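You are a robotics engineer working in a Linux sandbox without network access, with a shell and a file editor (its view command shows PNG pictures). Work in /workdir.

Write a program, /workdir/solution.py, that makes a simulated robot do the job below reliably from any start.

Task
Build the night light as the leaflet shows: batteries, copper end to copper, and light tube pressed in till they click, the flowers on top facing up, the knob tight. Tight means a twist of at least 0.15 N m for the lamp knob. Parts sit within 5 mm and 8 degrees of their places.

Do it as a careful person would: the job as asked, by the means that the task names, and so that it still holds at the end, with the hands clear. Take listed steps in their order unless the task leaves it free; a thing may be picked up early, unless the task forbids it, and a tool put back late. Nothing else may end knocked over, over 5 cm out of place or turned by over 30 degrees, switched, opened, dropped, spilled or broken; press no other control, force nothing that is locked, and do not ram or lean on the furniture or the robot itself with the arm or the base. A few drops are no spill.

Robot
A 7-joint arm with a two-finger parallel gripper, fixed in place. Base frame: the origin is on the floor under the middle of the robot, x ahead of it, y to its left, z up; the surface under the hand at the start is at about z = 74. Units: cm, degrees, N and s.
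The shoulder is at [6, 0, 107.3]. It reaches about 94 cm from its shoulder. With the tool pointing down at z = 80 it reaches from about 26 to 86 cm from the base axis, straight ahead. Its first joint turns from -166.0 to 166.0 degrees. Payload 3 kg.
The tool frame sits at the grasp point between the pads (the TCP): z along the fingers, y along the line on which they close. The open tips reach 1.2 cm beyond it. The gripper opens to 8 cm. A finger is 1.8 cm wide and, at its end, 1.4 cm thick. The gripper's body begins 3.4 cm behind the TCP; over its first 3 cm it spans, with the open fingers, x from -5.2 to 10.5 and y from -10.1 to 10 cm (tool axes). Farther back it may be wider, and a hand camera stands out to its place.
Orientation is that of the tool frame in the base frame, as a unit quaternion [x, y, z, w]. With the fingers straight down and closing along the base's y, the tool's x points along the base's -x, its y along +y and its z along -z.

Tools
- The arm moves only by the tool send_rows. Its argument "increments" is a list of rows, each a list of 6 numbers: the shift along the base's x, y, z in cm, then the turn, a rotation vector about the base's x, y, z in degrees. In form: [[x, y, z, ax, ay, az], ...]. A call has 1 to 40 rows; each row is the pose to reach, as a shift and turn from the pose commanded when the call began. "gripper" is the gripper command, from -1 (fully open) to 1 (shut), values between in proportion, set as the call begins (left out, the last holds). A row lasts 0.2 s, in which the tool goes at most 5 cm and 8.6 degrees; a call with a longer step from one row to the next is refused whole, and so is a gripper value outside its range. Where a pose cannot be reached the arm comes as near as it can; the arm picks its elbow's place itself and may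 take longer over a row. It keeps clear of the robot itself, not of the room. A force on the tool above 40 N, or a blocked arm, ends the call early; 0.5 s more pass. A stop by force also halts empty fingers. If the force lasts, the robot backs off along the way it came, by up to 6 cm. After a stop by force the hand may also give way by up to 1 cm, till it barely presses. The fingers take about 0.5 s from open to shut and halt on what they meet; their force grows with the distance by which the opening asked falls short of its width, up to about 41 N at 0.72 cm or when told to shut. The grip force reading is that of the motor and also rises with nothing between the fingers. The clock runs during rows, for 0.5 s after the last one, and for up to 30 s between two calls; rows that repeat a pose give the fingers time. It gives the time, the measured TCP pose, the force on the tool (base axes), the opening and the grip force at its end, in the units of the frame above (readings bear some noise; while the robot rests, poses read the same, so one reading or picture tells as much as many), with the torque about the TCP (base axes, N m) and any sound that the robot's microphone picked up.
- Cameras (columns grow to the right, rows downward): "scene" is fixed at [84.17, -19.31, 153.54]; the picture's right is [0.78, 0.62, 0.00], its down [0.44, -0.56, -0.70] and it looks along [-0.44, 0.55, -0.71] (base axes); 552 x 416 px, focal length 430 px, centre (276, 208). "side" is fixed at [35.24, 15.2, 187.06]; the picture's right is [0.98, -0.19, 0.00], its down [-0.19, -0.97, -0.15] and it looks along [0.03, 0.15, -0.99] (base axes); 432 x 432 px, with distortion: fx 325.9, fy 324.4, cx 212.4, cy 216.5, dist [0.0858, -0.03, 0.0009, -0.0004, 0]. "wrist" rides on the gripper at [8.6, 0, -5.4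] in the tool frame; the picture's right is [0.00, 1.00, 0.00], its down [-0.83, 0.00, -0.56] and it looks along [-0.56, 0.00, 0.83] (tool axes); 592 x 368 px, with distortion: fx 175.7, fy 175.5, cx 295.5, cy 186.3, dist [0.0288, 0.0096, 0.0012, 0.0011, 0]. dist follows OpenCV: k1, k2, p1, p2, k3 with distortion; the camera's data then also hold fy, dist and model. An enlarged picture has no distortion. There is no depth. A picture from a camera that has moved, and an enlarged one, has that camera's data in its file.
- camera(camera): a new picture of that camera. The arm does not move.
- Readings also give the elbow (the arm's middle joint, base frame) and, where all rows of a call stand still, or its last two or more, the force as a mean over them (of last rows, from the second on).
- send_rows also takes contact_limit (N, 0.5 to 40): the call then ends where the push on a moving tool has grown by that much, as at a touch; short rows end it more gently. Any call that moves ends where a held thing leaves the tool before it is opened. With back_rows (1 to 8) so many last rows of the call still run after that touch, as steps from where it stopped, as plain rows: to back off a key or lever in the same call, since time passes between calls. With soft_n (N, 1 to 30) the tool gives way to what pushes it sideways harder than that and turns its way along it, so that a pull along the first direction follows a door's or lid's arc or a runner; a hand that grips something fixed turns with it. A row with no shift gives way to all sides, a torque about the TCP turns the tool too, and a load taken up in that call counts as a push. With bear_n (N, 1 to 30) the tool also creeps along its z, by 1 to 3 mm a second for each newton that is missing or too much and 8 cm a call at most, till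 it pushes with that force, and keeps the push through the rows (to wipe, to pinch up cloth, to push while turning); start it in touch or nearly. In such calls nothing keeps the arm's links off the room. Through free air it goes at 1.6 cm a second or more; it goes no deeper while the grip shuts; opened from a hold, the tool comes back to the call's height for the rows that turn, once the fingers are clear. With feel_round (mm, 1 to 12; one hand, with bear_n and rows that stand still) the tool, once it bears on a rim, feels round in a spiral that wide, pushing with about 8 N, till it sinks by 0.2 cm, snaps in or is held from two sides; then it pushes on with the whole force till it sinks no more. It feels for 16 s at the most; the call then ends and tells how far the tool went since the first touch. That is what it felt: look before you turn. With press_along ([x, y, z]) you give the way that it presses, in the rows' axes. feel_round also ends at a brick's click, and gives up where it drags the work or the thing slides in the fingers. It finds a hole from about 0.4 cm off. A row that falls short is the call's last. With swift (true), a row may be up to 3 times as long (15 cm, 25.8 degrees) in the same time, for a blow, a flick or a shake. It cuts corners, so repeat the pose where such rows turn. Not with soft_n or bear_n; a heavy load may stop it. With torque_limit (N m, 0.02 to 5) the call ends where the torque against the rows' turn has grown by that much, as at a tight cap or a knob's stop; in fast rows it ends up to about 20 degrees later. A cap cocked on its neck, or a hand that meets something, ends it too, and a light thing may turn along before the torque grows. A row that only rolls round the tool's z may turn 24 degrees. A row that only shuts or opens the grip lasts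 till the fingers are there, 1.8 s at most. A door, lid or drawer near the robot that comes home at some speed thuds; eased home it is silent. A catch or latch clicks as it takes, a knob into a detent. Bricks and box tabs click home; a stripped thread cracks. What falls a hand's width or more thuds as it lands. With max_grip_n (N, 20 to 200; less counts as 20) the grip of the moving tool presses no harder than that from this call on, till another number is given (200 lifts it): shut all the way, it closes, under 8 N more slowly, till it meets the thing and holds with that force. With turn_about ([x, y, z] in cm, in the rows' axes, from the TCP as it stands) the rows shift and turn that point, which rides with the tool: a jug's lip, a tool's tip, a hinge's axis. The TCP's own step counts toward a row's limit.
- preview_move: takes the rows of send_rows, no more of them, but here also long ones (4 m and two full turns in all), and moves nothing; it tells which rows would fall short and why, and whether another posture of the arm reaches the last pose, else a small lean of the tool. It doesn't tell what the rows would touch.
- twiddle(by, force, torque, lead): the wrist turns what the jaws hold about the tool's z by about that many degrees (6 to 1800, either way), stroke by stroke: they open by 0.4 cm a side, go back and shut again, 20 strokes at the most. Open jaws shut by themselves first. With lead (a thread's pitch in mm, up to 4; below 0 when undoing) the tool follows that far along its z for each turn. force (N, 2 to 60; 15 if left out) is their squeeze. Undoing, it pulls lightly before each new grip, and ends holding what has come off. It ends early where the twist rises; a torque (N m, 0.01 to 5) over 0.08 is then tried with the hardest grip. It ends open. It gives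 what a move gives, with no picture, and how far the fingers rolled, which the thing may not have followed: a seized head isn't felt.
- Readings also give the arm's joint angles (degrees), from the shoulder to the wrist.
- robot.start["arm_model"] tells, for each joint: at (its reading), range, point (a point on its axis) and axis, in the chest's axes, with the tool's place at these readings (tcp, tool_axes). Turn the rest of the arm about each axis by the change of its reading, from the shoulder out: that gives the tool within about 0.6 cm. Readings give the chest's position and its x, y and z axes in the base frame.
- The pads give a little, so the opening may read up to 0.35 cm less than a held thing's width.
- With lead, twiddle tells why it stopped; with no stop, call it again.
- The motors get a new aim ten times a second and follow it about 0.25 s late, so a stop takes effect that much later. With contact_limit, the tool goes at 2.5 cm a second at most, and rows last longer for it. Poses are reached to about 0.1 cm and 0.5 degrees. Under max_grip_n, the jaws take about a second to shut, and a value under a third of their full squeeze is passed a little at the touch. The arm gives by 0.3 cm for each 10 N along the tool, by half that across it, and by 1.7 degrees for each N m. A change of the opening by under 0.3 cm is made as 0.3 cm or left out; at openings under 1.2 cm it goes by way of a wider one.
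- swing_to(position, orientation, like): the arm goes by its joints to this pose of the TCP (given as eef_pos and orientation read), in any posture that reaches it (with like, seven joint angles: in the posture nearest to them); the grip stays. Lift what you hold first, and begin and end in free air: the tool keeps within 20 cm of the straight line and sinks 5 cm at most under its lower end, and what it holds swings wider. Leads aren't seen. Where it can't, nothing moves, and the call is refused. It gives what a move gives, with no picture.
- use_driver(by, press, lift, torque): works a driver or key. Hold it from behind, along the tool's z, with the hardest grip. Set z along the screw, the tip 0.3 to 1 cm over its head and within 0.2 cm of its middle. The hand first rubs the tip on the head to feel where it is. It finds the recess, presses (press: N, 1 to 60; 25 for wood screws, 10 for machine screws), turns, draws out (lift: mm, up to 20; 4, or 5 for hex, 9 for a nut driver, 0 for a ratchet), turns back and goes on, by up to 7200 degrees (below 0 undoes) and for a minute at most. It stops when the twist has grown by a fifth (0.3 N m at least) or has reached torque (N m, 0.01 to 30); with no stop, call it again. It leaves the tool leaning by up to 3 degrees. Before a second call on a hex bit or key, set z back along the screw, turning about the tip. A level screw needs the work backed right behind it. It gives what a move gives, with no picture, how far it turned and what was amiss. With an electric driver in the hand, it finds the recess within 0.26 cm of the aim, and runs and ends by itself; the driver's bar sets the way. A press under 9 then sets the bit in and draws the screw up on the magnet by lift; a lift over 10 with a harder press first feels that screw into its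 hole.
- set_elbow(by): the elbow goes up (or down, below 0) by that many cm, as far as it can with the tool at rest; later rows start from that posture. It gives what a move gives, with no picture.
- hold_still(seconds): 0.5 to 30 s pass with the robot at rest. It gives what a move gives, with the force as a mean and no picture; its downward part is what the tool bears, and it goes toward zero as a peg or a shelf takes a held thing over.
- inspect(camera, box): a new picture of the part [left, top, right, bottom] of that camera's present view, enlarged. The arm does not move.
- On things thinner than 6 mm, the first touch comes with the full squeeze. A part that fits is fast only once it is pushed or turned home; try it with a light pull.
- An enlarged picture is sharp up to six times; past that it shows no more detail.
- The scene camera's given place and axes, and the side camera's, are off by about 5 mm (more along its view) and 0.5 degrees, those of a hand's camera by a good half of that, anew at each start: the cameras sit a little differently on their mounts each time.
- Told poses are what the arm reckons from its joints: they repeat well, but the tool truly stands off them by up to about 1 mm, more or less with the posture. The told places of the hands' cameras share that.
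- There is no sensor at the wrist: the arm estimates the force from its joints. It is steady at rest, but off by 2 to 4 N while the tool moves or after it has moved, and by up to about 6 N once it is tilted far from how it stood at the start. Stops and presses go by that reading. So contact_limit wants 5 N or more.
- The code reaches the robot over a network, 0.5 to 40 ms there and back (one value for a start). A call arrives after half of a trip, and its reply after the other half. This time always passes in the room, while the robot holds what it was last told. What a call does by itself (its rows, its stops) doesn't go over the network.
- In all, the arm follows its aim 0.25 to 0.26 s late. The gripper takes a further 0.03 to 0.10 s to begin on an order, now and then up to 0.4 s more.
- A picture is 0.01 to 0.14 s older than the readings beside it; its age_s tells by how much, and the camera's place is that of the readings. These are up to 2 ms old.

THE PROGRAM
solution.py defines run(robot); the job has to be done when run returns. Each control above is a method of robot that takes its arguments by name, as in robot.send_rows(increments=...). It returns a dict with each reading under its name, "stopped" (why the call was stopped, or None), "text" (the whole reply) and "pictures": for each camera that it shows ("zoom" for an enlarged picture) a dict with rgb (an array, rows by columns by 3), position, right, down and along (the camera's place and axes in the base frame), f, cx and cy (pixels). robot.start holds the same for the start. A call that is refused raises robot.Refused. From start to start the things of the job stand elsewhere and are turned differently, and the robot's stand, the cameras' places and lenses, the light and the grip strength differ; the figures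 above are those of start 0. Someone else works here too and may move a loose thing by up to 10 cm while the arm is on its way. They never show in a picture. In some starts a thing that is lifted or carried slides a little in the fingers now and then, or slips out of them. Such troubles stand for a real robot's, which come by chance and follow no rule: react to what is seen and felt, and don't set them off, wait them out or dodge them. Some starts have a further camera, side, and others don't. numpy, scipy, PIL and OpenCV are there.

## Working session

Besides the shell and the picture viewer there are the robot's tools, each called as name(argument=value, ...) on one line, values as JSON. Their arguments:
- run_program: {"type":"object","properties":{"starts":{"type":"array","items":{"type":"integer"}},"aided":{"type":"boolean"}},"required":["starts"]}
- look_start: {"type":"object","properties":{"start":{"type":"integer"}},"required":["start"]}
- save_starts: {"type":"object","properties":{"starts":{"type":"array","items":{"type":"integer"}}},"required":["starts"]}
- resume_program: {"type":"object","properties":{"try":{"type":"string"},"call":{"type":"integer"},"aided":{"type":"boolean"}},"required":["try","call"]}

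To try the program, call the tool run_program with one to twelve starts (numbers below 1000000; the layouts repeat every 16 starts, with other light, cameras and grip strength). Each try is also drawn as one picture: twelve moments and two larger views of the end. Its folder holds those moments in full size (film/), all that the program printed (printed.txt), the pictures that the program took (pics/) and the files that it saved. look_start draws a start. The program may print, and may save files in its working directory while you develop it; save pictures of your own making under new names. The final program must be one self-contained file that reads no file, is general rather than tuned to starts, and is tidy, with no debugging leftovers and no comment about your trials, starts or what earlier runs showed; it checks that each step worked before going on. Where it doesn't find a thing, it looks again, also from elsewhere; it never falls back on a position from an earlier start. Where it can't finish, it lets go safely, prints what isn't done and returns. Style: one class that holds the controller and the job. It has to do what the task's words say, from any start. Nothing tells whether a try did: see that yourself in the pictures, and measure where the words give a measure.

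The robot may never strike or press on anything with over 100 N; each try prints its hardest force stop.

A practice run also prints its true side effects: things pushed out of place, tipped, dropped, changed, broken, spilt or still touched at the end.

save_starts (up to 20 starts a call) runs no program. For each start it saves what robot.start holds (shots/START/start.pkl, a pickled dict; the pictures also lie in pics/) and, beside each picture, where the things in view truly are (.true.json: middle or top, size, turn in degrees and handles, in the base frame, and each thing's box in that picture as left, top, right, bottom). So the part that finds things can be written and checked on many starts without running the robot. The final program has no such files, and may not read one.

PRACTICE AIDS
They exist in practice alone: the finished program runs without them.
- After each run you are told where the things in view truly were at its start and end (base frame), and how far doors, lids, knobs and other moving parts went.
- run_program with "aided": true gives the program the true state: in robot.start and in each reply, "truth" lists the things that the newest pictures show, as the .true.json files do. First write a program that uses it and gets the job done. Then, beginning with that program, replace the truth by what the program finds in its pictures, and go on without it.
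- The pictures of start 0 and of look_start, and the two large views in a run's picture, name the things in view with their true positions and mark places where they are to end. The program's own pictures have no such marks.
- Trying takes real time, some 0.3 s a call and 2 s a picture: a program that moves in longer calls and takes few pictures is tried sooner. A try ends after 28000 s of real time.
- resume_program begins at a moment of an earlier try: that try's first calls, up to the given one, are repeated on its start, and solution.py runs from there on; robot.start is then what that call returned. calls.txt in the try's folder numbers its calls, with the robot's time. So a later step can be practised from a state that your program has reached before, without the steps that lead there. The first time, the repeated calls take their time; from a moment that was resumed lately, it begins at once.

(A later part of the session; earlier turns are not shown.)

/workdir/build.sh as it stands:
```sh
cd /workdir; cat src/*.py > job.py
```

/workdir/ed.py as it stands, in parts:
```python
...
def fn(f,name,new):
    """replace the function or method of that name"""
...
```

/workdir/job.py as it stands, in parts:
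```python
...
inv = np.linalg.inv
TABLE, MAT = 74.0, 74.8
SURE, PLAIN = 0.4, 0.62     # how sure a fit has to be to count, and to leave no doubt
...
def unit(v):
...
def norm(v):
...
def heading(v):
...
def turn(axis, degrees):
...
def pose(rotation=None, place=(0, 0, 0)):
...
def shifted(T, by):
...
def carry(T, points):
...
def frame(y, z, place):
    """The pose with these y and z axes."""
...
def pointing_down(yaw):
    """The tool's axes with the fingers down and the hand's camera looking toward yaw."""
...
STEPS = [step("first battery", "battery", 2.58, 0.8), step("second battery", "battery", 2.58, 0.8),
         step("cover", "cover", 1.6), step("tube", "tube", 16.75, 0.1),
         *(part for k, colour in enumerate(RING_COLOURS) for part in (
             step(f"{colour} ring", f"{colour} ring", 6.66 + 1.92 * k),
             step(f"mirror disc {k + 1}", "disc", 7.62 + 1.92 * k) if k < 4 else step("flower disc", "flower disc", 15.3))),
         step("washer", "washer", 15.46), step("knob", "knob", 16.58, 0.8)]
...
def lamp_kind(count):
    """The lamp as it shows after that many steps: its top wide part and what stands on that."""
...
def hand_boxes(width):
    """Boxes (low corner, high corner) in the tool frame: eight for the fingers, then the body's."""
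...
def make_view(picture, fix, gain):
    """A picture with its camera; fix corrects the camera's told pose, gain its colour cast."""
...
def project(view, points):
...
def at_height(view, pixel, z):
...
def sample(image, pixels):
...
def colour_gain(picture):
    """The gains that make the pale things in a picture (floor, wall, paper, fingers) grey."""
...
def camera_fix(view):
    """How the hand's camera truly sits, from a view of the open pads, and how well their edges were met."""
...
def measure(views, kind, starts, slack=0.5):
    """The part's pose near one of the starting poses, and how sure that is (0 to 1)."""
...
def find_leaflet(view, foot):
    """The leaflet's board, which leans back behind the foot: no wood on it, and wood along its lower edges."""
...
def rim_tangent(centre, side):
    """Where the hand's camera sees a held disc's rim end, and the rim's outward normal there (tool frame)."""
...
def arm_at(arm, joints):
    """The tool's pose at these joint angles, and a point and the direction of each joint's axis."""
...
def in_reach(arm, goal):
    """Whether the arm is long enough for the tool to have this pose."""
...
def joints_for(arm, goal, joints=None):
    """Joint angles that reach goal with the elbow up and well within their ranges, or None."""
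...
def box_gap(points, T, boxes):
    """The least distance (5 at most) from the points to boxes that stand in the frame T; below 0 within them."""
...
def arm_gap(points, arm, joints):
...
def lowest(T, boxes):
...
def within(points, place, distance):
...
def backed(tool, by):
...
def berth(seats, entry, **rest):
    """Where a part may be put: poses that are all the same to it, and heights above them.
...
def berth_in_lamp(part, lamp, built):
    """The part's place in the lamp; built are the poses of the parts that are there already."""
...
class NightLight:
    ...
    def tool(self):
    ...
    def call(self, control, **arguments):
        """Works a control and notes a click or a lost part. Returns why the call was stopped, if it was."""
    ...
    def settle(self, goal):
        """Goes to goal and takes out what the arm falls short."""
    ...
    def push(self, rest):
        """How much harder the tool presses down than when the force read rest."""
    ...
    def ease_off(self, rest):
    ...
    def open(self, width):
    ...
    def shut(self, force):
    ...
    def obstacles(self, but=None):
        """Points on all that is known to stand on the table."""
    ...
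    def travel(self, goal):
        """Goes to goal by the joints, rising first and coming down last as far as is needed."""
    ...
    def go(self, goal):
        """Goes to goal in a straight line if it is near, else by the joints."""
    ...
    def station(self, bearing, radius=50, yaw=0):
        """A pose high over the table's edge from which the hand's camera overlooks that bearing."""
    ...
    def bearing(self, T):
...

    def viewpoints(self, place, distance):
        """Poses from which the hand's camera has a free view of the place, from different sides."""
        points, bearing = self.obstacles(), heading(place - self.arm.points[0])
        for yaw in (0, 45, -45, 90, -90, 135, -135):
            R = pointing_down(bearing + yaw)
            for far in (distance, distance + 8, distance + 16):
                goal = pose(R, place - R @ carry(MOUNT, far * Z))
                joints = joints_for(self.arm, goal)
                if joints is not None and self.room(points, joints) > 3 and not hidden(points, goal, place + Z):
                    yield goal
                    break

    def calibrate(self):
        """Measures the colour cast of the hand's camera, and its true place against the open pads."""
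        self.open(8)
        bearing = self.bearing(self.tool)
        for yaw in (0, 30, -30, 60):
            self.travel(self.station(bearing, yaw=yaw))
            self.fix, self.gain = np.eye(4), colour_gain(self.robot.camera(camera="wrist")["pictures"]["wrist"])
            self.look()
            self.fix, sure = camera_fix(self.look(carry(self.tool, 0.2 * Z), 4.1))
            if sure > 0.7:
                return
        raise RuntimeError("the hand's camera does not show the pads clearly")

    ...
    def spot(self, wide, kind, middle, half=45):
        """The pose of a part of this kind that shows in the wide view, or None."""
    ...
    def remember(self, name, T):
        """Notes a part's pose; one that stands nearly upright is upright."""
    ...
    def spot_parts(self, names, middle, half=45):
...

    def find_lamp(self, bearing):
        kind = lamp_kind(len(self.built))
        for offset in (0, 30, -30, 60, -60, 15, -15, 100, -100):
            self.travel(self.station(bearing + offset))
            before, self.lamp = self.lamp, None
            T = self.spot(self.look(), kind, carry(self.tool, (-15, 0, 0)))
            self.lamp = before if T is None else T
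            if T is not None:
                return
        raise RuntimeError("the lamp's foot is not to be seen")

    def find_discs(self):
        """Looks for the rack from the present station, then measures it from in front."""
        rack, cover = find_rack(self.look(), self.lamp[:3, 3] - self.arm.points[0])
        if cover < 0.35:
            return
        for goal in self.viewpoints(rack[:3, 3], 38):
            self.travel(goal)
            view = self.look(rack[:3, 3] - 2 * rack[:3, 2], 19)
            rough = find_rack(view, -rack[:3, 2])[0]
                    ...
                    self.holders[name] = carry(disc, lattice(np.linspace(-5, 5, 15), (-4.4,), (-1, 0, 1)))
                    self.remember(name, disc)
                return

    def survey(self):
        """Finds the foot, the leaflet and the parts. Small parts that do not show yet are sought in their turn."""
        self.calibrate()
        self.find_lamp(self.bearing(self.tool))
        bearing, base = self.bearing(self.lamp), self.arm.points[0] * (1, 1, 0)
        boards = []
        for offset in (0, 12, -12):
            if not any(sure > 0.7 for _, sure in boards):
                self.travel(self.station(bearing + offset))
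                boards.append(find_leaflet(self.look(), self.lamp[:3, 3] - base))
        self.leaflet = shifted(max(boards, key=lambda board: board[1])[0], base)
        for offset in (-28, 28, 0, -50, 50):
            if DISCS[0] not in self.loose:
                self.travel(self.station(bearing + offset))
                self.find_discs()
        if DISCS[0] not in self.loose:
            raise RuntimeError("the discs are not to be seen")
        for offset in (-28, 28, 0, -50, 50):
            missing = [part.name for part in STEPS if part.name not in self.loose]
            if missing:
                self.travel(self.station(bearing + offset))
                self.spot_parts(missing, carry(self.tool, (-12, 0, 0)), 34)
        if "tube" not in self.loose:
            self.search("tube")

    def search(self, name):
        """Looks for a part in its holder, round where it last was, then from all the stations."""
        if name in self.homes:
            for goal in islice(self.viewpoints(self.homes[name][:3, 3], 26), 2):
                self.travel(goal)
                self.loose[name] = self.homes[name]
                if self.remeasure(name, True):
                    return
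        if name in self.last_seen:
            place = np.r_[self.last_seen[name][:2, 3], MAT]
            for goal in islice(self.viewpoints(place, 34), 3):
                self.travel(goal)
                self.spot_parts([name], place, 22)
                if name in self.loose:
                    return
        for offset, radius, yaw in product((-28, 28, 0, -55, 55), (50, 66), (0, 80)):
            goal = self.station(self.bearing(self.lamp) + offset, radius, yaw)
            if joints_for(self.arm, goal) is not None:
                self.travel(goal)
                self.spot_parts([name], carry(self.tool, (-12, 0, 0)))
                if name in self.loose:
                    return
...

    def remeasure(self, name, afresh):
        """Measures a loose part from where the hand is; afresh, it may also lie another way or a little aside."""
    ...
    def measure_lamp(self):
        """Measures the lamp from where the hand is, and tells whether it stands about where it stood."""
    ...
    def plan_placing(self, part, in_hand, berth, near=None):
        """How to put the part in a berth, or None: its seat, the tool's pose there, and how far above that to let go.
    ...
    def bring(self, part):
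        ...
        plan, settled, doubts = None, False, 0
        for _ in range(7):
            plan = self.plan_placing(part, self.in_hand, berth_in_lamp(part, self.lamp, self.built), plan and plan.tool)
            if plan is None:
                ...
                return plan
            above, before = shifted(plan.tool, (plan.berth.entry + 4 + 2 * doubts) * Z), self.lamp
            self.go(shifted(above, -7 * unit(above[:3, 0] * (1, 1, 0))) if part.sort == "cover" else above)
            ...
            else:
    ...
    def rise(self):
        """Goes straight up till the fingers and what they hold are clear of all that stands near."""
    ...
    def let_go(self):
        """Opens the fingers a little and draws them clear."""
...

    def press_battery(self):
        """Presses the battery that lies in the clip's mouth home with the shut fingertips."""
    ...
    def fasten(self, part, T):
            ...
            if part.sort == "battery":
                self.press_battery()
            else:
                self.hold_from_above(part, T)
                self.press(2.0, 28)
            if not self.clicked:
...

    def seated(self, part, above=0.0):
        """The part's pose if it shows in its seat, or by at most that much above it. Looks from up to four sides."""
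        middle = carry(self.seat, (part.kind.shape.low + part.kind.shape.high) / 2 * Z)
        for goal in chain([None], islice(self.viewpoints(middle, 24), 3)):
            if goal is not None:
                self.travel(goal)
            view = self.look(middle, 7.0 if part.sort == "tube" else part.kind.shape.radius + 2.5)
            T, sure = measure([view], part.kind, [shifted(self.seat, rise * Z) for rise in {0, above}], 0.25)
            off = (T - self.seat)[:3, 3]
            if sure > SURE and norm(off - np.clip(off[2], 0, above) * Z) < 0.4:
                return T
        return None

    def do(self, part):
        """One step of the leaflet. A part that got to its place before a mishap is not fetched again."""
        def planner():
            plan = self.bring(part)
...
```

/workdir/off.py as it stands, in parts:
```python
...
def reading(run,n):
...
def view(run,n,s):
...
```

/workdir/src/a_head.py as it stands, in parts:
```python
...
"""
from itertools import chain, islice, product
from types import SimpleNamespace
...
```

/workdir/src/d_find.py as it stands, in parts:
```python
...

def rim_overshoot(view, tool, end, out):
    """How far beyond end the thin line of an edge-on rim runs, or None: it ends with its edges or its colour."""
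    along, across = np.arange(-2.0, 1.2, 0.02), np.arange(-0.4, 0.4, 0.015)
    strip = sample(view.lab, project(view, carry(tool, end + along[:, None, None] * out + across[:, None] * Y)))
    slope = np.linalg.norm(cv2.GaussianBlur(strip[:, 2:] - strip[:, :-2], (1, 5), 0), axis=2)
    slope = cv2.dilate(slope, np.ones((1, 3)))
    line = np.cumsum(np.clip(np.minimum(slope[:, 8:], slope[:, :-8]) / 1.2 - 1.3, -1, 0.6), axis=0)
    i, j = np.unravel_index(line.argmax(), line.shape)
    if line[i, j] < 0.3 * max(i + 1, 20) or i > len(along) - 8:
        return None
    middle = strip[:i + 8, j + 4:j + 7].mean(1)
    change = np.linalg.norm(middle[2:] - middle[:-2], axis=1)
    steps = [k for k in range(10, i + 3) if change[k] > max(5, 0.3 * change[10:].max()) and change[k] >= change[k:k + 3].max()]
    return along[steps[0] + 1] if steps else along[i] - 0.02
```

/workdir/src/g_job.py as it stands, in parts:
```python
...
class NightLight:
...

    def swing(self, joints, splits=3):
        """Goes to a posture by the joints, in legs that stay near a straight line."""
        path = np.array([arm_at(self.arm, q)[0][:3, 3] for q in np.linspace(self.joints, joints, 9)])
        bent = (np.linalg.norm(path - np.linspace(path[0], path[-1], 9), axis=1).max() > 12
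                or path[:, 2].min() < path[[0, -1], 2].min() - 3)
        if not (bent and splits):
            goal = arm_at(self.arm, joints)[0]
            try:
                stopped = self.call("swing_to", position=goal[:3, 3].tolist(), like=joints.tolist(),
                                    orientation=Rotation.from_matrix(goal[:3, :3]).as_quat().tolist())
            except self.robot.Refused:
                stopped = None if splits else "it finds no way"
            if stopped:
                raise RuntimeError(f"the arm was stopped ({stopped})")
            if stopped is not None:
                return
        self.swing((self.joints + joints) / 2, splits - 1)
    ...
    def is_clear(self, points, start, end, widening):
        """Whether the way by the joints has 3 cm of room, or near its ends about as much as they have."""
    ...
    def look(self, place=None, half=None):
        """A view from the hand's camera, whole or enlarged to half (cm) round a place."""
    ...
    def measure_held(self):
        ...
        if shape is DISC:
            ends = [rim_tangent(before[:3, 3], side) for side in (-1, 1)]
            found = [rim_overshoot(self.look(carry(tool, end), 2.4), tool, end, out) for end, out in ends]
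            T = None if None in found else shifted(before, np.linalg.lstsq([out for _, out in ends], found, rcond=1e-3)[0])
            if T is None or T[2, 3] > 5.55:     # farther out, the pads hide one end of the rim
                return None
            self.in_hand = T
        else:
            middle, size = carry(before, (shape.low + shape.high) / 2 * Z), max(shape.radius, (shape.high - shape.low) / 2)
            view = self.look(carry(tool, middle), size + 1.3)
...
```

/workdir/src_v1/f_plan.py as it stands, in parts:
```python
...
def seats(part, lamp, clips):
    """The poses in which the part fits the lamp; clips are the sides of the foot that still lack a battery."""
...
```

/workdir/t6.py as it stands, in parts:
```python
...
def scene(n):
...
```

```bash
cd /workdir; cat > rimtest.py <<'E'
from off import *
D=pickle.load(open('rim.pkl','rb'))
along, across = np.arange(-3.0, 2.2, 0.025), np.arange(-0.48, 0.48, 0.02)
def strip_of(view, tool, end, out):
    points = carry(tool, end + along[:, None, None] * out + across[:, None] * Y)
    eye = carry(inv(tool), view.pose[:3, 3])
    return sample(view.lab, project(view, points)), eye[1], norm(end - eye)
def worth_of(strip, ey, far, P):
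    def step(axis, by, size, half):
        g = np.linalg.norm(cv2.blur(np.roll(strip, by, axis) - np.roll(strip, -by, axis), size), axis=2) ** P['p']
        return g / (g + half ** P['p'])
    sides, cap = step(1, 1, (1, P['bl']), P['n']), step(0, P['cs'], (P['cw'], 1), P['c'])
    if P['dil']: sides = cv2.dilate(sides, np.ones((1, P['dil'])))
    left, right = np.roll(sides, 3, 1), np.roll(sides, -3, 1)
    rim = P['w'] * np.minimum(left, right) + (1 - P['w']) * (left + right) / 2
    back = np.arange(3, P['b'])
    bend = np.round(-ey * np.sqrt(12 * 0.025 * back) / (far - np.sqrt(12 * 0.025 * back)) / 0.02).astype(int)
    def stack(image, rows, shifts): return np.array([np.roll(image, (r, -c), (0, 1)) for r, c in zip(rows, shifts)])
    S = stack(rim, back, bend)
    after = stack(rim, range(-P['a'], -2), [0] * 99)
    after = after.mean(0) if not P['amin'] else (after.mean(0)+after.min(0))/2
    worth = (S.mean(0) * (1 - P['nw']) + P['nw'] * S[:P['nn']].mean(0)) * (1 - P['aw'] * after) * (P['c0'] + (1 - P['c0']) * cap) * (1 - P['x'] * stack(cap, back[2:], bend[2:]).max(0))
    return worth[40:-16, 24-P['j']:25+P['j']].max(1)
A=along[40:-16]
S=[]
for k,d in enumerate(D):
    for side,p in zip((-1,1),d['pics']):
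        if side<0 and d['true'][2]>5.55: continue
        S.append((k,side,strip_of(make_view(p,d['fix'],d['gain']),d['tool'],*rim_tangent(d['true']*(1,0,1),side))))
def run(P,verbose=False):
    E=[]
    for k,side,st in S:
        w=worth_of(*st,P); good=np.abs(A)<.2; bad=np.abs(A)>.3
        E.append((k,side,A[good][w[good].argmax()],w[good].max(),w[bad].max(),A[bad][w[bad].argmax()]))
    E=np.array(E); r=E[:,4]/E[:,3]
    if verbose:
        for e in E[r>.75]: print(e)
        for side in (-1,1): e=E[E[:,1]==side]; print(side,'median',np.median(e[:,2]),'std',e[:,2].std(),'worth',np.percentile(e[:,3],[0,5,50]),'second',np.percentile(e[:,4],[50,95,100]))
    return float(np.mean(np.minimum(r,1.3)**4))
P=dict(n=2.5,c=8.0,w=0.0,b=45,a=16,aw=0.9,c0=0.1,x=0.5,p=2,bl=5,cs=2,cw=5,dil=3,nw=.5,nn=7,amin=0,j=8)
if __name__=='__main__':
    best=run(P); print(best)
    for rep in range(2):
      for k,vals in dict(n=(1.5,2.5,4,6),c=(5,8,12,20),w=(0,.5,1),b=(25,40,60),a=(8,12,16),aw=(.7,.9,1),c0=(0,.1,.3),x=(0,.3,.6,.9),p=(1,2,3),bl=(1,3,5,9),cs=(1,2),cw=(1,3,5),dil=(0,3),nw=(0,.5,1),nn=(4,7,12),amin=(0,1),j=(4,6,8)).items():
        for v in vals:
            if v!=P[k]:
                r=run({**P,k:v})
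                if r<best: best=r; P[k]=v
      print(best,P,flush=True)
    run(P,True)
E
export OMP_NUM_THREADS=1; time python3 rimtest.py
```

```text
0.23685624014286966
0.030991656410240518 {'n': 6, 'c': 8.0, 'w': 0.5, 'b': 60, 'a': 8, 'aw': 1, 'c0': 0.1, 'x': 0.5, 'p': 2, 'bl': 1, 'cs': 2, 'cw': 1, 'dil': 0, 'nw': 0.5, 'nn': 12, 'amin': 0, 'j': 4}
0.018998290141585016 {'n': 6, 'c': 8.0, 'w': 0.5, 'b': 60, 'a': 8, 'aw': 1, 'c0': 0, 'x': 0.6, 'p': 3, 'bl': 1, 'cs': 2, 'cw': 1, 'dil': 0, 'nw': 0.5, 'nn': 7, 'amin': 0, 'j': 4}
-1 median -0.02500000000001057 std 0.03752702313530763 worth [0.44 0.48 0.59] second [0.14 0.33 0.43]
1 median -1.0658141036401503e-14 std 0.07105567732263451 worth [0.24 0.28 0.51] second [0.14 0.27 0.33]
real	1m1.048s
user	1m0.472s
sys	0m0.800s
```

```bash
cd /workdir; cat > e1.py <<'E'
from ed import *
fn('d_find.py','rim_overshoot','''
def rim_overshoot(view, tool, end, out):
    """How far beyond end the thin line of an edge-on rim runs, or None.

    Before its end the line has two edges and nothing crosses it; at the end an edge crosses it, and its own stop.
    """
    def edges(axis, by, contrast):
        change = np.linalg.norm(np.roll(strip, by, axis) - np.roll(strip, -by, axis), axis=2) ** 3
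        return change / (change + contrast ** 3)

    def traced(image, rows, bends):
        return np.array([np.roll(image, (row, bend), (0, 1)) for row, bend in zip(rows, bends)])

    along, across = np.arange(-3.5, 2.4, 0.025), np.arange(-0.48, 0.48, 0.02)
    strip = sample(view.lab, project(view, carry(tool, end + along[:, None, None] * out + across[:, None] * Y)))
    left, right, crossing = np.roll(edges(1, 1, 6), 3, 1), np.roll(edges(1, 1, 6), -3, 1), edges(0, 2, 8)
    line = np.minimum(left, right) / 2 + (left + right) / 4
    eye, rows = carry(inv(tool), view.pose[:3, 3]), np.arange(3, 60)
    nearer = np.sqrt(12 * 0.025 * rows)
    bends = np.round(eye[1] * nearer / (norm(end - eye) - nearer) / 0.02).astype(int)
    before, after = traced(line, rows, bends), traced(line, range(-8, -2), [0] * 6)
    worth = (before.mean(0) + before[:7].mean(0)) / 2 * (1 - after.mean(0)) * crossing
    worth = (worth * (1 - 0.6 * traced(crossing, rows[2:], bends[2:]).max(0)))[50:-10, 19:30].max(1)
    best = (worth * (1 + 0.6 * np.exp(-(along[50:-10] / 0.3) ** 2))).argmax()
    return along[50 + best] if worth[best] > 0.15 else None
''')
rep('g_job.py','''            ends = [rim_tangent(before[:3, 3], side) for side in (-1, 1)]
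            found = [rim_overshoot(self.look(carry(tool, end), 2.4), tool, end, out) for end, out in ends]
            T = None if None in found else shifted(before, np.linalg.lstsq([out for _, out in ends], found, rcond=1e-3)[0])
            if T is None or T[2, 3] > 5.55:     # farther out, the pads hide one end of the rim
                return None
            self.in_hand = T
''','''            ends = [rim_tangent(before[:3, 3], side) for side in (-1, 1)]
            near, far = (rim_overshoot(self.look(carry(tool, end), 2.6), tool, end, out) for end, out in ends)
            if far is not None and before[2, 3] + far / ends[1][1][2] > 5.5:
                raise RuntimeError("it has slid so far out that the pads hide one end of its rim")
            if near is None or far is None:
                return None
            self.in_hand = shifted(before, np.linalg.lstsq([out for _, out in ends], (near, far), rcond=1e-3)[0])
''')
E
python3 e1.py; sh build.sh; cat > rimtest2.py <<'E'
from off import *
D=pickle.load(open('rim.pkl','rb')); bad=0;n=0; E=[]
for k,d in enumerate(D):
    vs=[make_view(p,d['fix'],d['gain']) for p in d['pics']]
    for off in ((0,0,0),(0,0,-1.2),(.7,0,-.5)):
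        c=d['true']*(1,0,1)+off; ends=[rim_tangent(c,s) for s in (-1,1)]
        f=[rim_overshoot(v,d['tool'],*e) for v,e in zip(vs,ends)]
        if d['true'][2]>5.55: 
            if off==(0,0,-1.2): print(k,'far',f[1],c[2]+f[1]/ends[1][1][2],d['true'],ends[1][1],ends[0][1])
            continue
        n+=1
        if None in f: print(k,off,f); continue
        e=c+np.linalg.lstsq([o for _,o in ends],f,rcond=1e-3)[0]-d['true']*(1,0,1); 
        if off==(0,0,0): E.append(e)
        if norm(e)>.25: print(k,off,e)
print(n,np.mean(E,0),np.std(E,0))
E
python3 rimtest2.py
```

```text
0 far 0.3499999999999863 6.883970499679955 [-0.02 -0.08  6.52] [0.97 0.   0.22] [-0.43  0.   -0.9 ]
1 far 0.2999999999999865 6.69418389626934 [-0.01  0.02  6.55] [0.97 0.   0.22] [-0.43  0.   -0.9 ]
2 far 0.2749999999999866 6.666183977066428 [ 0.02 -0.04  6.61] [0.98 0.   0.22] [-0.44  0.   -0.9 ]
3 far 0.2999999999999865 6.717562898294613 [ 0.04 -0.05  6.54] [0.98 0.   0.22] [-0.43  0.   -0.9 ]
4 far 0.17499999999998694 6.254671727155688 [ 0.05 -0.    6.64] [0.98 0.   0.22] [-0.44  0.   -0.9 ]
5 far 0.2749999999999866 6.65788574171016 [ 0.04 -0.04  6.59] [0.98 0.   0.22] [-0.44  0.   -0.9 ]
46 far 0.37499999999998623 6.1771805426589 [-0.09 -0.    5.83] [0.97 0.   0.24] [-0.38  0.   -0.92]
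47 far 0.3499999999999863 6.039394774428716 [-0.12 -0.05  5.81] [0.97 0.   0.24] [-0.38  0.   -0.93]
49 (0.7, 0, -0.5) [-0.17  0.    1.64]
51 (0.7, 0, -0.5) [-0.33  0.    1.68]
54 (0.7, 0, -0.5) [-0.18  0.    1.68]
56 (0.7, 0, -0.5) [-0.27  0.    1.75]
57 (0.7, 0, -0.5) [-0.17  0.    1.76]
59 (0.7, 0, -0.5) [-0.26  0.    1.88]
64 (0, 0, -1.2) [-0.24  0.    0.12]
204 [-0.01  0.    0.03] [0.08 0.   0.05]
```

```bash
cd /workdir; cat > e1.py <<'E'
from ed import *
rep('g_job.py','''            near, far = (rim_overshoot(self.look(carry(tool, end), 2.6), tool, end, out) for end, out in ends)
            if far is not None and before[2, 3] + far / ends[1][1][2] > 5.5:
                raise RuntimeError("it has slid so far out that the pads hide one end of its rim")
            if near is None or far is None:
                return None
            self.in_hand = shifted(before, np.linalg.lstsq([out for _, out in ends], (near, far), rcond=1e-3)[0])
''','''            found = [rim_overshoot(self.look(carry(tool, end), 2.6), tool, end, out) for end, out in ends]
            T = None if None in found else shifted(before, np.linalg.lstsq([out for _, out in ends], found, rcond=1e-3)[0])
            if T is None or T[2, 3] > 5.55:     # farther out, the pads hide one end of the rim
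                return None
            self.in_hand = T
''')
E
python3 e1.py; sh build.sh; python3 - <<'E'
from off import *
import inspect,re
src=inspect.getsource(job.rim_overshoot).replace('return along[50 + best] if worth[best] > 0.15 else None','return along[50:-10],worth,W,strip').replace("worth = (worth * (1 - 0.6 * traced(crossing, rows[2:], bends[2:]).max(0)))[50:-10, 19:30].max(1)","W = (worth * (1 - 0.6 * traced(crossing, rows[2:], bends[2:]).max(0)))[50:-10]; worth=W[:,19:30].max(1)")
exec(src)
D=pickle.load(open('rim.pkl','rb'))
for k,off in [(49,(.7,0,-.5)),(49,(0,0,0)),(51,(.7,0,-.5)),(0,(0,0,-1.4)),(2,(0,0,-1.4)),(46,(0,0,-1.9)),(47,(0,0,-1.9))]:
    d=D[k]; v=make_view(d['pics'][0],d['fix'],d['gain']); c=d['true']*(1,0,1)+off; e=rim_tangent(c,-1)
    a,w,W,st=rim_overshoot(v,d['tool'],*e); pk=[i for i in range(1,len(w)-1) if w[i]>=w[max(0,i-6):i+7].max() and w[i]>.08]
    print(k,off,'expect',round(-np.array(off)@e[1],2),[(round(a[i],2),round(w[i],2),W[i].argmax()-24) for i in pk])
E
```

```text
49 (0.7, 0, -0.5) expect -0.27 [(np.float64(-2.05), np.float32(0.19), np.int64(4)), (np.float64(-1.78), np.float32(0.52), np.int64(4)), (np.float64(-1.13), np.float32(0.21), np.int64(-1)), (np.float64(-0.95), np.float32(0.26), np.int64(0)), (np.float64(-0.18), np.float32(0.34), np.int64(4))]
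49 (0, 0, 0) expect 0.0 [(np.float64(-1.95), np.float32(0.37), np.int64(3)), (np.float64(-1.68), np.float32(0.53), np.int64(2)), (np.float64(-0.95), np.float32(0.16), np.int64(-2)), (np.float64(-0.7), np.float32(0.18), np.int64(-2)), (np.float64(-0.38), np.float32(0.13), np.int64(0)), (np.float64(-0.0), np.float32(0.63), np.int64(1)), (np.float64(0.75), np.float32(0.08), np.int64(6))]
51 (0.7, 0, -0.5) expect -0.27 [(np.float64(-2.08), np.float32(0.16), np.int64(4)), (np.float64(-1.78), np.float32(0.5), np.int64(4)), (np.float64(-1.3), np.float32(0.3), np.int64(-1)), (np.float64(-0.93), np.float32(0.23), np.int64(7)), (np.float64(-0.28), np.float32(0.29), np.int64(3))]
0 (0, 0, -1.4) expect -1.27 [(np.float64(-1.53), np.float32(0.11), np.int64(-3)), (np.float64(-0.83), np.float32(0.13), np.int64(1)), (np.float64(-0.45), np.float32(0.12), np.int64(-5)), (np.float64(0.27), np.float32(0.13), np.int64(13))]
2 (0, 0, -1.4) expect -1.27 [(np.float64(-2.18), np.float32(0.1), np.int64(1)), (np.float64(-1.45), np.float32(0.12), np.int64(-3)), (np.float64(-0.73), np.float32(0.14), np.int64(1)), (np.float64(-0.33), np.float32(0.12), np.int64(-5))]
46 (0, 0, -1.9) expect -1.8 [(np.float64(-1.9), np.float32(0.15), np.int64(1)), (np.float64(-1.63), np.float32(0.24), np.int64(1)), (np.float64(-1.23), np.float32(0.14), np.int64(-11))]
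47 (0, 0, -1.9) expect -1.8 [(np.float64(-1.95), np.float32(0.21), np.int64(1)), (np.float64(-1.55), np.float32(0.26), np.int64(2)), (np.float64(-1.1), np.float32(0.1), np.int64(-6))]
```

```bash
cd /workdir; python3 - <<'E'
from t6 import *
for n in range(16):
    s=scene(n); out=[]
    if len([d for d in DISCS if d in s.loose])<5: print(n,'discs missing'); continue
    rack=s.loose[DISCS[0]]
    for c in RING_COLOURS:
        T=s.loose.get(c+' ring')
        if T is None: continue
        p=carry(inv(rack),T[:3,3]); out.append(f'{c[:3]}({p[0]:.1f},{-p[2]:.1f}) r{norm((T[:3,3]-s.arm.points[0])[:2]):.0f}')
    print(n,' '.join(out))
E
```

```text
0 red(-10.5,-2.8) r52 ora(-26.2,19.5) r68 yel(-1.6,-4.8) r55 gre(-16.4,14.2) r65 blu(-12.5,2.7) r56
1 red(-19.4,12.6) r66 ora(-26.0,30.8) r83 yel(-9.6,5.7) r64 gre(-10.4,14.8) r72 blu(-18.4,18.1) r72
2 red(-17.1,16.7) r67 ora(-19.7,25.2) r75 yel(-18.5,-4.5) r46 gre(-10.5,-2.2) r51 blu(-10.9,14.0) r66
3 red(-9.7,-0.7) r45 ora(-4.5,31.0) r75 yel(-17.7,-3.2) r39 gre(-16.6,8.5) r50 blu(2.1,-3.7) r50
4 red(-9.5,8.8) r64 ora(-13.5,28.8) r81 yel(-9.9,3.4) r59 gre(-11.1,13.6) r68 blu(-9.4,-5.0) r52
5 red(-17.7,5.2) r55 ora(-11.9,24.8) r75 yel(-16.8,18.5) r68 gre(-10.9,9.4) r62 blu(-7.0,-3.9) r53
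6 red(-18.6,5.1) r49 ora(-11.0,26.1) r72 yel(-4.2,-3.3) r48 gre(-10.1,14.8) r61 blu(-9.5,7.0) r54
7 red(6.6,-3.3) r65 ora(-17.8,30.8) r78 yel(-10.5,3.4) r57 gre(-10.8,15.7) r67 blu(-18.3,-2.3) r48
8 red(-14.6,-3.5) r40 ora(-10.8,41.3) r85 yel(-9.2,-3.4) r41 gre(-10.0,8.1) r52 blu(-13.5,1.6) r45
9 red(-19.7,-2.7) r52 ora(-17.9,23.9) r79 yel(-4.9,-6.7) r52 gre(5.8,27.2) r87 blu(-9.5,14.8) r71
10 red(5.3,26.2) r78 ora(-25.1,29.5) r72 yel(-10.0,1.5) r49 gre(4.8,-3.2) r54 blu(-17.8,1.3) r46
11 red(-11.0,8.4) r55 ora(-5.1,41.8) r88 yel(-17.3,-0.8) r44 gre(-12.7,13.6) r59 blu(-10.2,0.3) r47
12 red(2.9,-3.1) r61 ora(-26.8,19.9) r77 yel(-14.9,-3.9) r54 gre(-10.7,8.2) r67 blu(-18.4,3.3) r61
13 red(3.6,-5.0) r59 ora(-17.7,24.9) r78 yel(-15.1,10.2) r64 gre(-10.9,-0.4) r55 blu(-5.0,-3.9) r55
14 red(-10.9,-4.7) r47 ora(-15.2,31.9) r77 yel(12.1,1.4) r67 gre(-11.9,4.7) r54 blu(-16.8,9.2) r56
15 red(-14.7,2.1) r55 ora(-17.4,27.9) r79 yel(-10.0,2.1) r58 gre(-11.4,11.6) r65 blu(-9.5,7.0) r62
```

```bash
cd /workdir; cat > t9.py <<'E'
from t6 import *
s=scene(10)
for part in STEPS[:4]:
    s.loose.pop(part.name,None); s.built.append(inv(s.lamp)@berth_in_lamp(part,s.lamp,s.built).seats[0])
part=STEP['red ring']; kind=part.kind; T=s.loose[part.name]; pts=s.obstacles(part.name); rack=s.loose[DISCS[4]]
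rng=np.random.default_rng(0); res=[]
near=within(pts,T[:3,3],30)
yaw0=heading(-rack[:3,2]); print('rack yaw',yaw0,'bearing',s.bearing(T))
for k in range(30000):
    yaw=yaw0+rng.choice([0,180])+rng.uniform(-50,50); roll=rng.uniform(-15,15); pitch=rng.uniform(-25,25); aside=rng.choice([-2.25,2.25,-2,2]); dx=rng.uniform(-.3,.3)
    R=pointing_down(yaw)@turn(X,roll)@turn(Y,pitch); tool=pose(R,T[:3,3]+R@(dx,aside,-.6)); b=hand_boxes(8 if abs(aside)>2.1 else 7.6)
    short=max(0,MAT+.12-lowest(tool,b[:8]))/-tool[2,2]; tool=backed(tool,short)
    if short>.7 or not in_reach(s.arm,backed(tool,9)) or not in_reach(s.arm,tool): continue
    room=min(box_gap(near,backed(tool,by),b) for by in (0,1.5,4,9))
    if room>.15:
        q=joints_for(s.arm,tool); q2=None if q is None else joints_for(s.arm,backed(tool,9),q)
        if q2 is not None: res.append((room,yaw-yaw0,roll,pitch,aside,dx,short,arm_gap(pts,s.arm,q),q[3]))
res.sort(reverse=True); print(len(res)); print(np.array(res[:25]))
E
export OMP_NUM_THREADS=1; time python3 t9.py
```

```text
rack yaw 44.819256815590975 bearing 16.157339864587932
1
[[ 0.17  2.57 -1.09 -0.46 -2.   -0.11  0.    1.11 43.82]]
real	2m44.600s
user	2m22.501s
sys	0m16.014s
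```

```bash
cd /workdir; cat > e1.py <<'E'
from ed import *
rep('g_job.py','''    def viewpoints(self, place, distance):''','''    def visit(self, goals):
        """Goes to each of the goals that the arm can get to, and yields there."""
        for goal in goals:
            try:
                self.travel(goal)
            except RuntimeError:
                continue
            yield goal

    def tour(self, bearing, offsets=(-28, 28, 0, -42, 42)):
        return self.visit(self.station(bearing + offset) for offset in offsets)

    def viewpoints(self, place, distance):''')
fn('g_job.py','calibrate','''
    def calibrate(self, bearing):
        """Measures the colour cast of the hand's camera, and its true place against the open pads."""
        self.open(8)
        for _ in self.tour(bearing, (0, -15, 15, -30)):
            self.fix, self.gain = np.eye(4), colour_gain(self.robot.camera(camera="wrist")["pictures"]["wrist"])
            self.look()
            self.fix, sure = camera_fix(self.look(carry(self.tool, 0.2 * Z), 4.1))
            if sure > 0.7:
                return
        raise RuntimeError("the hand's camera does not show the pads clearly")
''')
fn('g_job.py','find_lamp','''
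    def find_lamp(self, bearing):
        kind, before = lamp_kind(len(self.built)), self.lamp
        for _ in self.tour(bearing, (0, -15, 15, -35, 35)):
            self.lamp = None
            T = self.spot(self.look(), kind, carry(self.tool, (-15, 0, 0)))
            self.lamp = before if T is None else T
            if T is not None:
                return
        raise RuntimeError("the lamp's foot is not to be seen")
''')
rep('g_job.py','''        for goal in self.viewpoints(rack[:3, 3], 38):
            self.travel(goal)
''','''        for _ in self.visit(self.viewpoints(rack[:3, 3], 38)):
''')
fn('g_job.py','survey','''
    def survey(self):
        """Finds the foot, the leaflet and the parts, beginning where the fixed camera looks at the table.

        Small parts that do not show yet are sought in their turn.
        """
        scene, base = make_view(self.robot.start["pictures"]["scene"], np.eye(4), 1), self.arm.points[0] * (1, 1, 0)
        bearing = heading(at_height(scene, scene.centre, TABLE) - base)
        self.calibrate(bearing)
        self.find_lamp(bearing)
        bearing, boards = self.bearing(self.lamp), []
        for _ in self.tour(bearing, (0, 12, -12)):
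            boards.append(find_leaflet(self.look(), self.lamp[:3, 3] - base))
            self.leaflet = shifted(max(boards, key=lambda board: board[1])[0], base)
            if boards[-1][1] > 0.7:
                break
        if not (self.slots or any(self.find_discs() for _ in self.tour(bearing))):
            raise RuntimeError("the discs are not to be seen")
        for _ in self.tour(bearing):
            self.spot_parts([part.name for part in STEPS if part.name not in self.loose], carry(self.tool, (-12, 0, 0)), 34)
            if len(self.loose) == len(STEPS):
                break
        if "tube" not in self.loose:
            self.search("tube")
''')
rep('g_job.py','''        """Looks for the rack from the present station, then measures it from in front."""''','''        """Looks for the rack from the present station and measures it from in front. Tells whether it did."""''')
rep('g_job.py','''        if cover < 0.35:
            return
''','''        if cover < 0.35:
            return False
''')
rep('g_job.py','''                    self.remember(name, disc)
                return
''','''                    self.remember(name, disc)
                return True
        return False
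''')
fn('g_job.py','search','''
    def search(self, name):
        """Looks for a part in its holder, round where it last was, then from all the stations."""
        if name in self.homes:
            for _ in islice(self.visit(self.viewpoints(self.homes[name][:3, 3], 26)), 2):
                self.loose[name] = self.homes[name]
                if self.remeasure(name, True):
                    return
        if name in self.last_seen:
            place = np.r_[self.last_seen[name][:2, 3], MAT]
            for _ in islice(self.visit(self.viewpoints(place, 34)), 3):
                self.spot_parts([name], place, 22)
                if name in self.loose:
                    return
        for _ in self.visit(self.station(self.bearing(self.lamp) + offset, radius, yaw)
                            for yaw, radius, offset in product((0, 80), (50, 66), (-30, 0, 30))):
            self.spot_parts([name], carry(self.tool, (-12, 0, 0)))
            if name in self.loose:
                return
        raise RuntimeError("it is not to be seen")
''')
fn('g_job.py','press','''
    def press(self, floor, most):
        """Presses down till a click is heard, with most (N) at most and no lower than floor, and eases off again."""
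        rest = self.reading["force"][2]
        for _ in range(12):
            if self.clicked or self.push(rest) > most or self.tool[2, 3] < floor:
                break
            if self.call("send_rows", increments=[[0, 0, -k / 8, 0, 0, 0] for k in (1, 2)]):
                break
        self.ease_off(rest)
''')
fn('g_job.py','press_battery','''
    def press_battery(self, part):
        """Presses the battery that lies in the clip's mouth home with the shut fingertips."""
        self.let_go()
        T = self.seated(part, part.rest)
        if T is None:
            raise RuntimeError("it does not lie in its clip")
        along = unit(self.seat[:3, 2] * np.sign(self.seat[:3, 2] @ self.tool[:3, 1]))
        tips = frame(along, -Z, [*T[:2, 3], self.seat[2, 3] + 1.9])
        self.go(backed(tips, 5))
        self.shut(200)
        self.settle(backed(tips, 1.0))
        self.press(tips[2, 3] - 0.25, 22)
        self.rise()
''')
rep('g_job.py','''                self.press_battery()''','''                self.press_battery(part)''')
rep('g_job.py','''self.press(2.0, 28)''','''self.press(self.tool[2, 3] - 1.0, 28)''')
fn('g_job.py','seated','''
    def seated(self, part, above=0.0):
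        """The part's pose if it shows in its seat, or by at most that much above it. Looks from up to four sides."""
        middle = (part.kind.shape.low + part.kind.shape.high) / 2 * Z
        for moved in chain([None], islice(self.visit(self.viewpoints(carry(self.seat, middle), 24)), 3)):
            if moved is not None and part.kind.shape.radius < 5:
                place = inv(self.lamp) @ self.seat
                self.measure_lamp()
                self.seat = self.lamp @ place
            view = self.look(carry(self.seat, middle), 7.0 if part.sort == "tube" else part.kind.shape.radius + 2.5)
            T, sure = measure([view], part.kind, [shifted(self.seat, rise * Z) for rise in {0, above}], 0.25)
            off = (T - self.seat)[:3, 3]
            if sure > SURE and norm(off - np.clip(off[2], 0, above) * Z) < 0.4:
                return T
        return None
''')
rep('g_job.py','''        for _ in range(7):
            plan = self.plan_placing(part, self.in_hand, berth_in_lamp''','''        for count in range(7):
            plan = self.plan_placing(part, self.in_hand, berth_in_lamp''')
rep('g_job.py','''(plan.berth.entry + 4 + 2 * doubts) * Z''','''(plan.berth.entry + 4 + count % 3) * Z''')
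E
python3 e1.py; sh build.sh; python3 -c "import job"; grep -n "def go" -A8 job.py
```

```text
965:    def go(self, goal):
966-        """Goes to goal in a straight line if it is near, else by the joints."""
967-        distance, degrees = apart(self.tool, goal)
968-        if distance < 7 and degrees < 22:
969-            self.move(goal, 2.0)
970-        else:
971-            self.travel(goal)
972-
973-    # ------------------------------------------------------------ looking
```

```bash
cd /workdir; cat > e1.py <<'E'
from ed import *
fn('g_job.py','swing','''
    def swing(self, joints, splits=3):
        """Goes to a posture by the joints, in legs that stay near a straight line. Tells whether there was a way."""
        path = np.array([arm_at(self.arm, q)[0][:3, 3] for q in np.linspace(self.joints, joints, 9)])
        bent = (np.linalg.norm(path - np.linspace(path[0], path[-1], 9), axis=1).max() > 12
                or path[:, 2].min() < path[[0, -1], 2].min() - 3)
        if not (bent and splits):
            goal = arm_at(self.arm, joints)[0]
            with suppress(self.robot.Refused):
                stopped = self.call("swing_to", position=goal[:3, 3].tolist(), like=joints.tolist(),
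                                    orientation=Rotation.from_matrix(goal[:3, :3]).as_quat().tolist())
                if stopped:
                    raise RuntimeError(f"the arm was stopped ({stopped})")
                return True
        return splits > 0 and self.swing((self.joints + joints) / 2, splits - 1) and self.swing(joints, splits - 1)
''')
fn('g_job.py','travel','''
    def reach(self, goal):
        """Goes to goal by the joints, rising first and coming down last as far as is needed. Tells whether it could."""
        joints, points = joints_for(self.arm, goal), self.obstacles()
        if joints is None:
            return False
        ends = []
        for q in (self.joints, joints):
            T = arm_at(self.arm, q)[0]
            inward = unit((self.arm.points[0] - T[:3, 3]) * (1, 1, 0))
            lifts = [(up + back, joints_for(self.arm, shifted(T, up * Z + back * inward), q))
                     for up, back in ((6, 0), (12, 0), (6, 5), (12, 8), (18, 4), (18, 16), (24, 24)) if T[2, 3] + up < 122]
            ends.append([(0, q)] + [(cost + 5, via) for cost, via in lifts
                                    if via is not None and self.is_clear(points, q, via, 0)])
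        for (rise, first), (sink, last) in sorted(product(*ends), key=lambda pair: pair[0][0] + pair[1][0]):
            if self.is_clear(points, first, last, 0.25):
                return all(self.swing(q) for q in [first] * (rise > 0) + [last] + [joints] * (sink > 0))
        return False

    def travel(self, goal):
        if not self.reach(goal):
            raise RuntimeError("there is no clear way for the arm")
''')
fn('g_job.py','visit','''
    def visit(self, goals):
        """Goes to each of the goals that the arm can get to, and yields there."""
        return (goal for goal in goals if self.reach(goal))
''')
rep('a_head.py','from itertools','from contextlib import suppress\nfrom itertools')
E
python3 e1.py; sh build.sh; python3 -c "import job"
```

```text
(no output)
```

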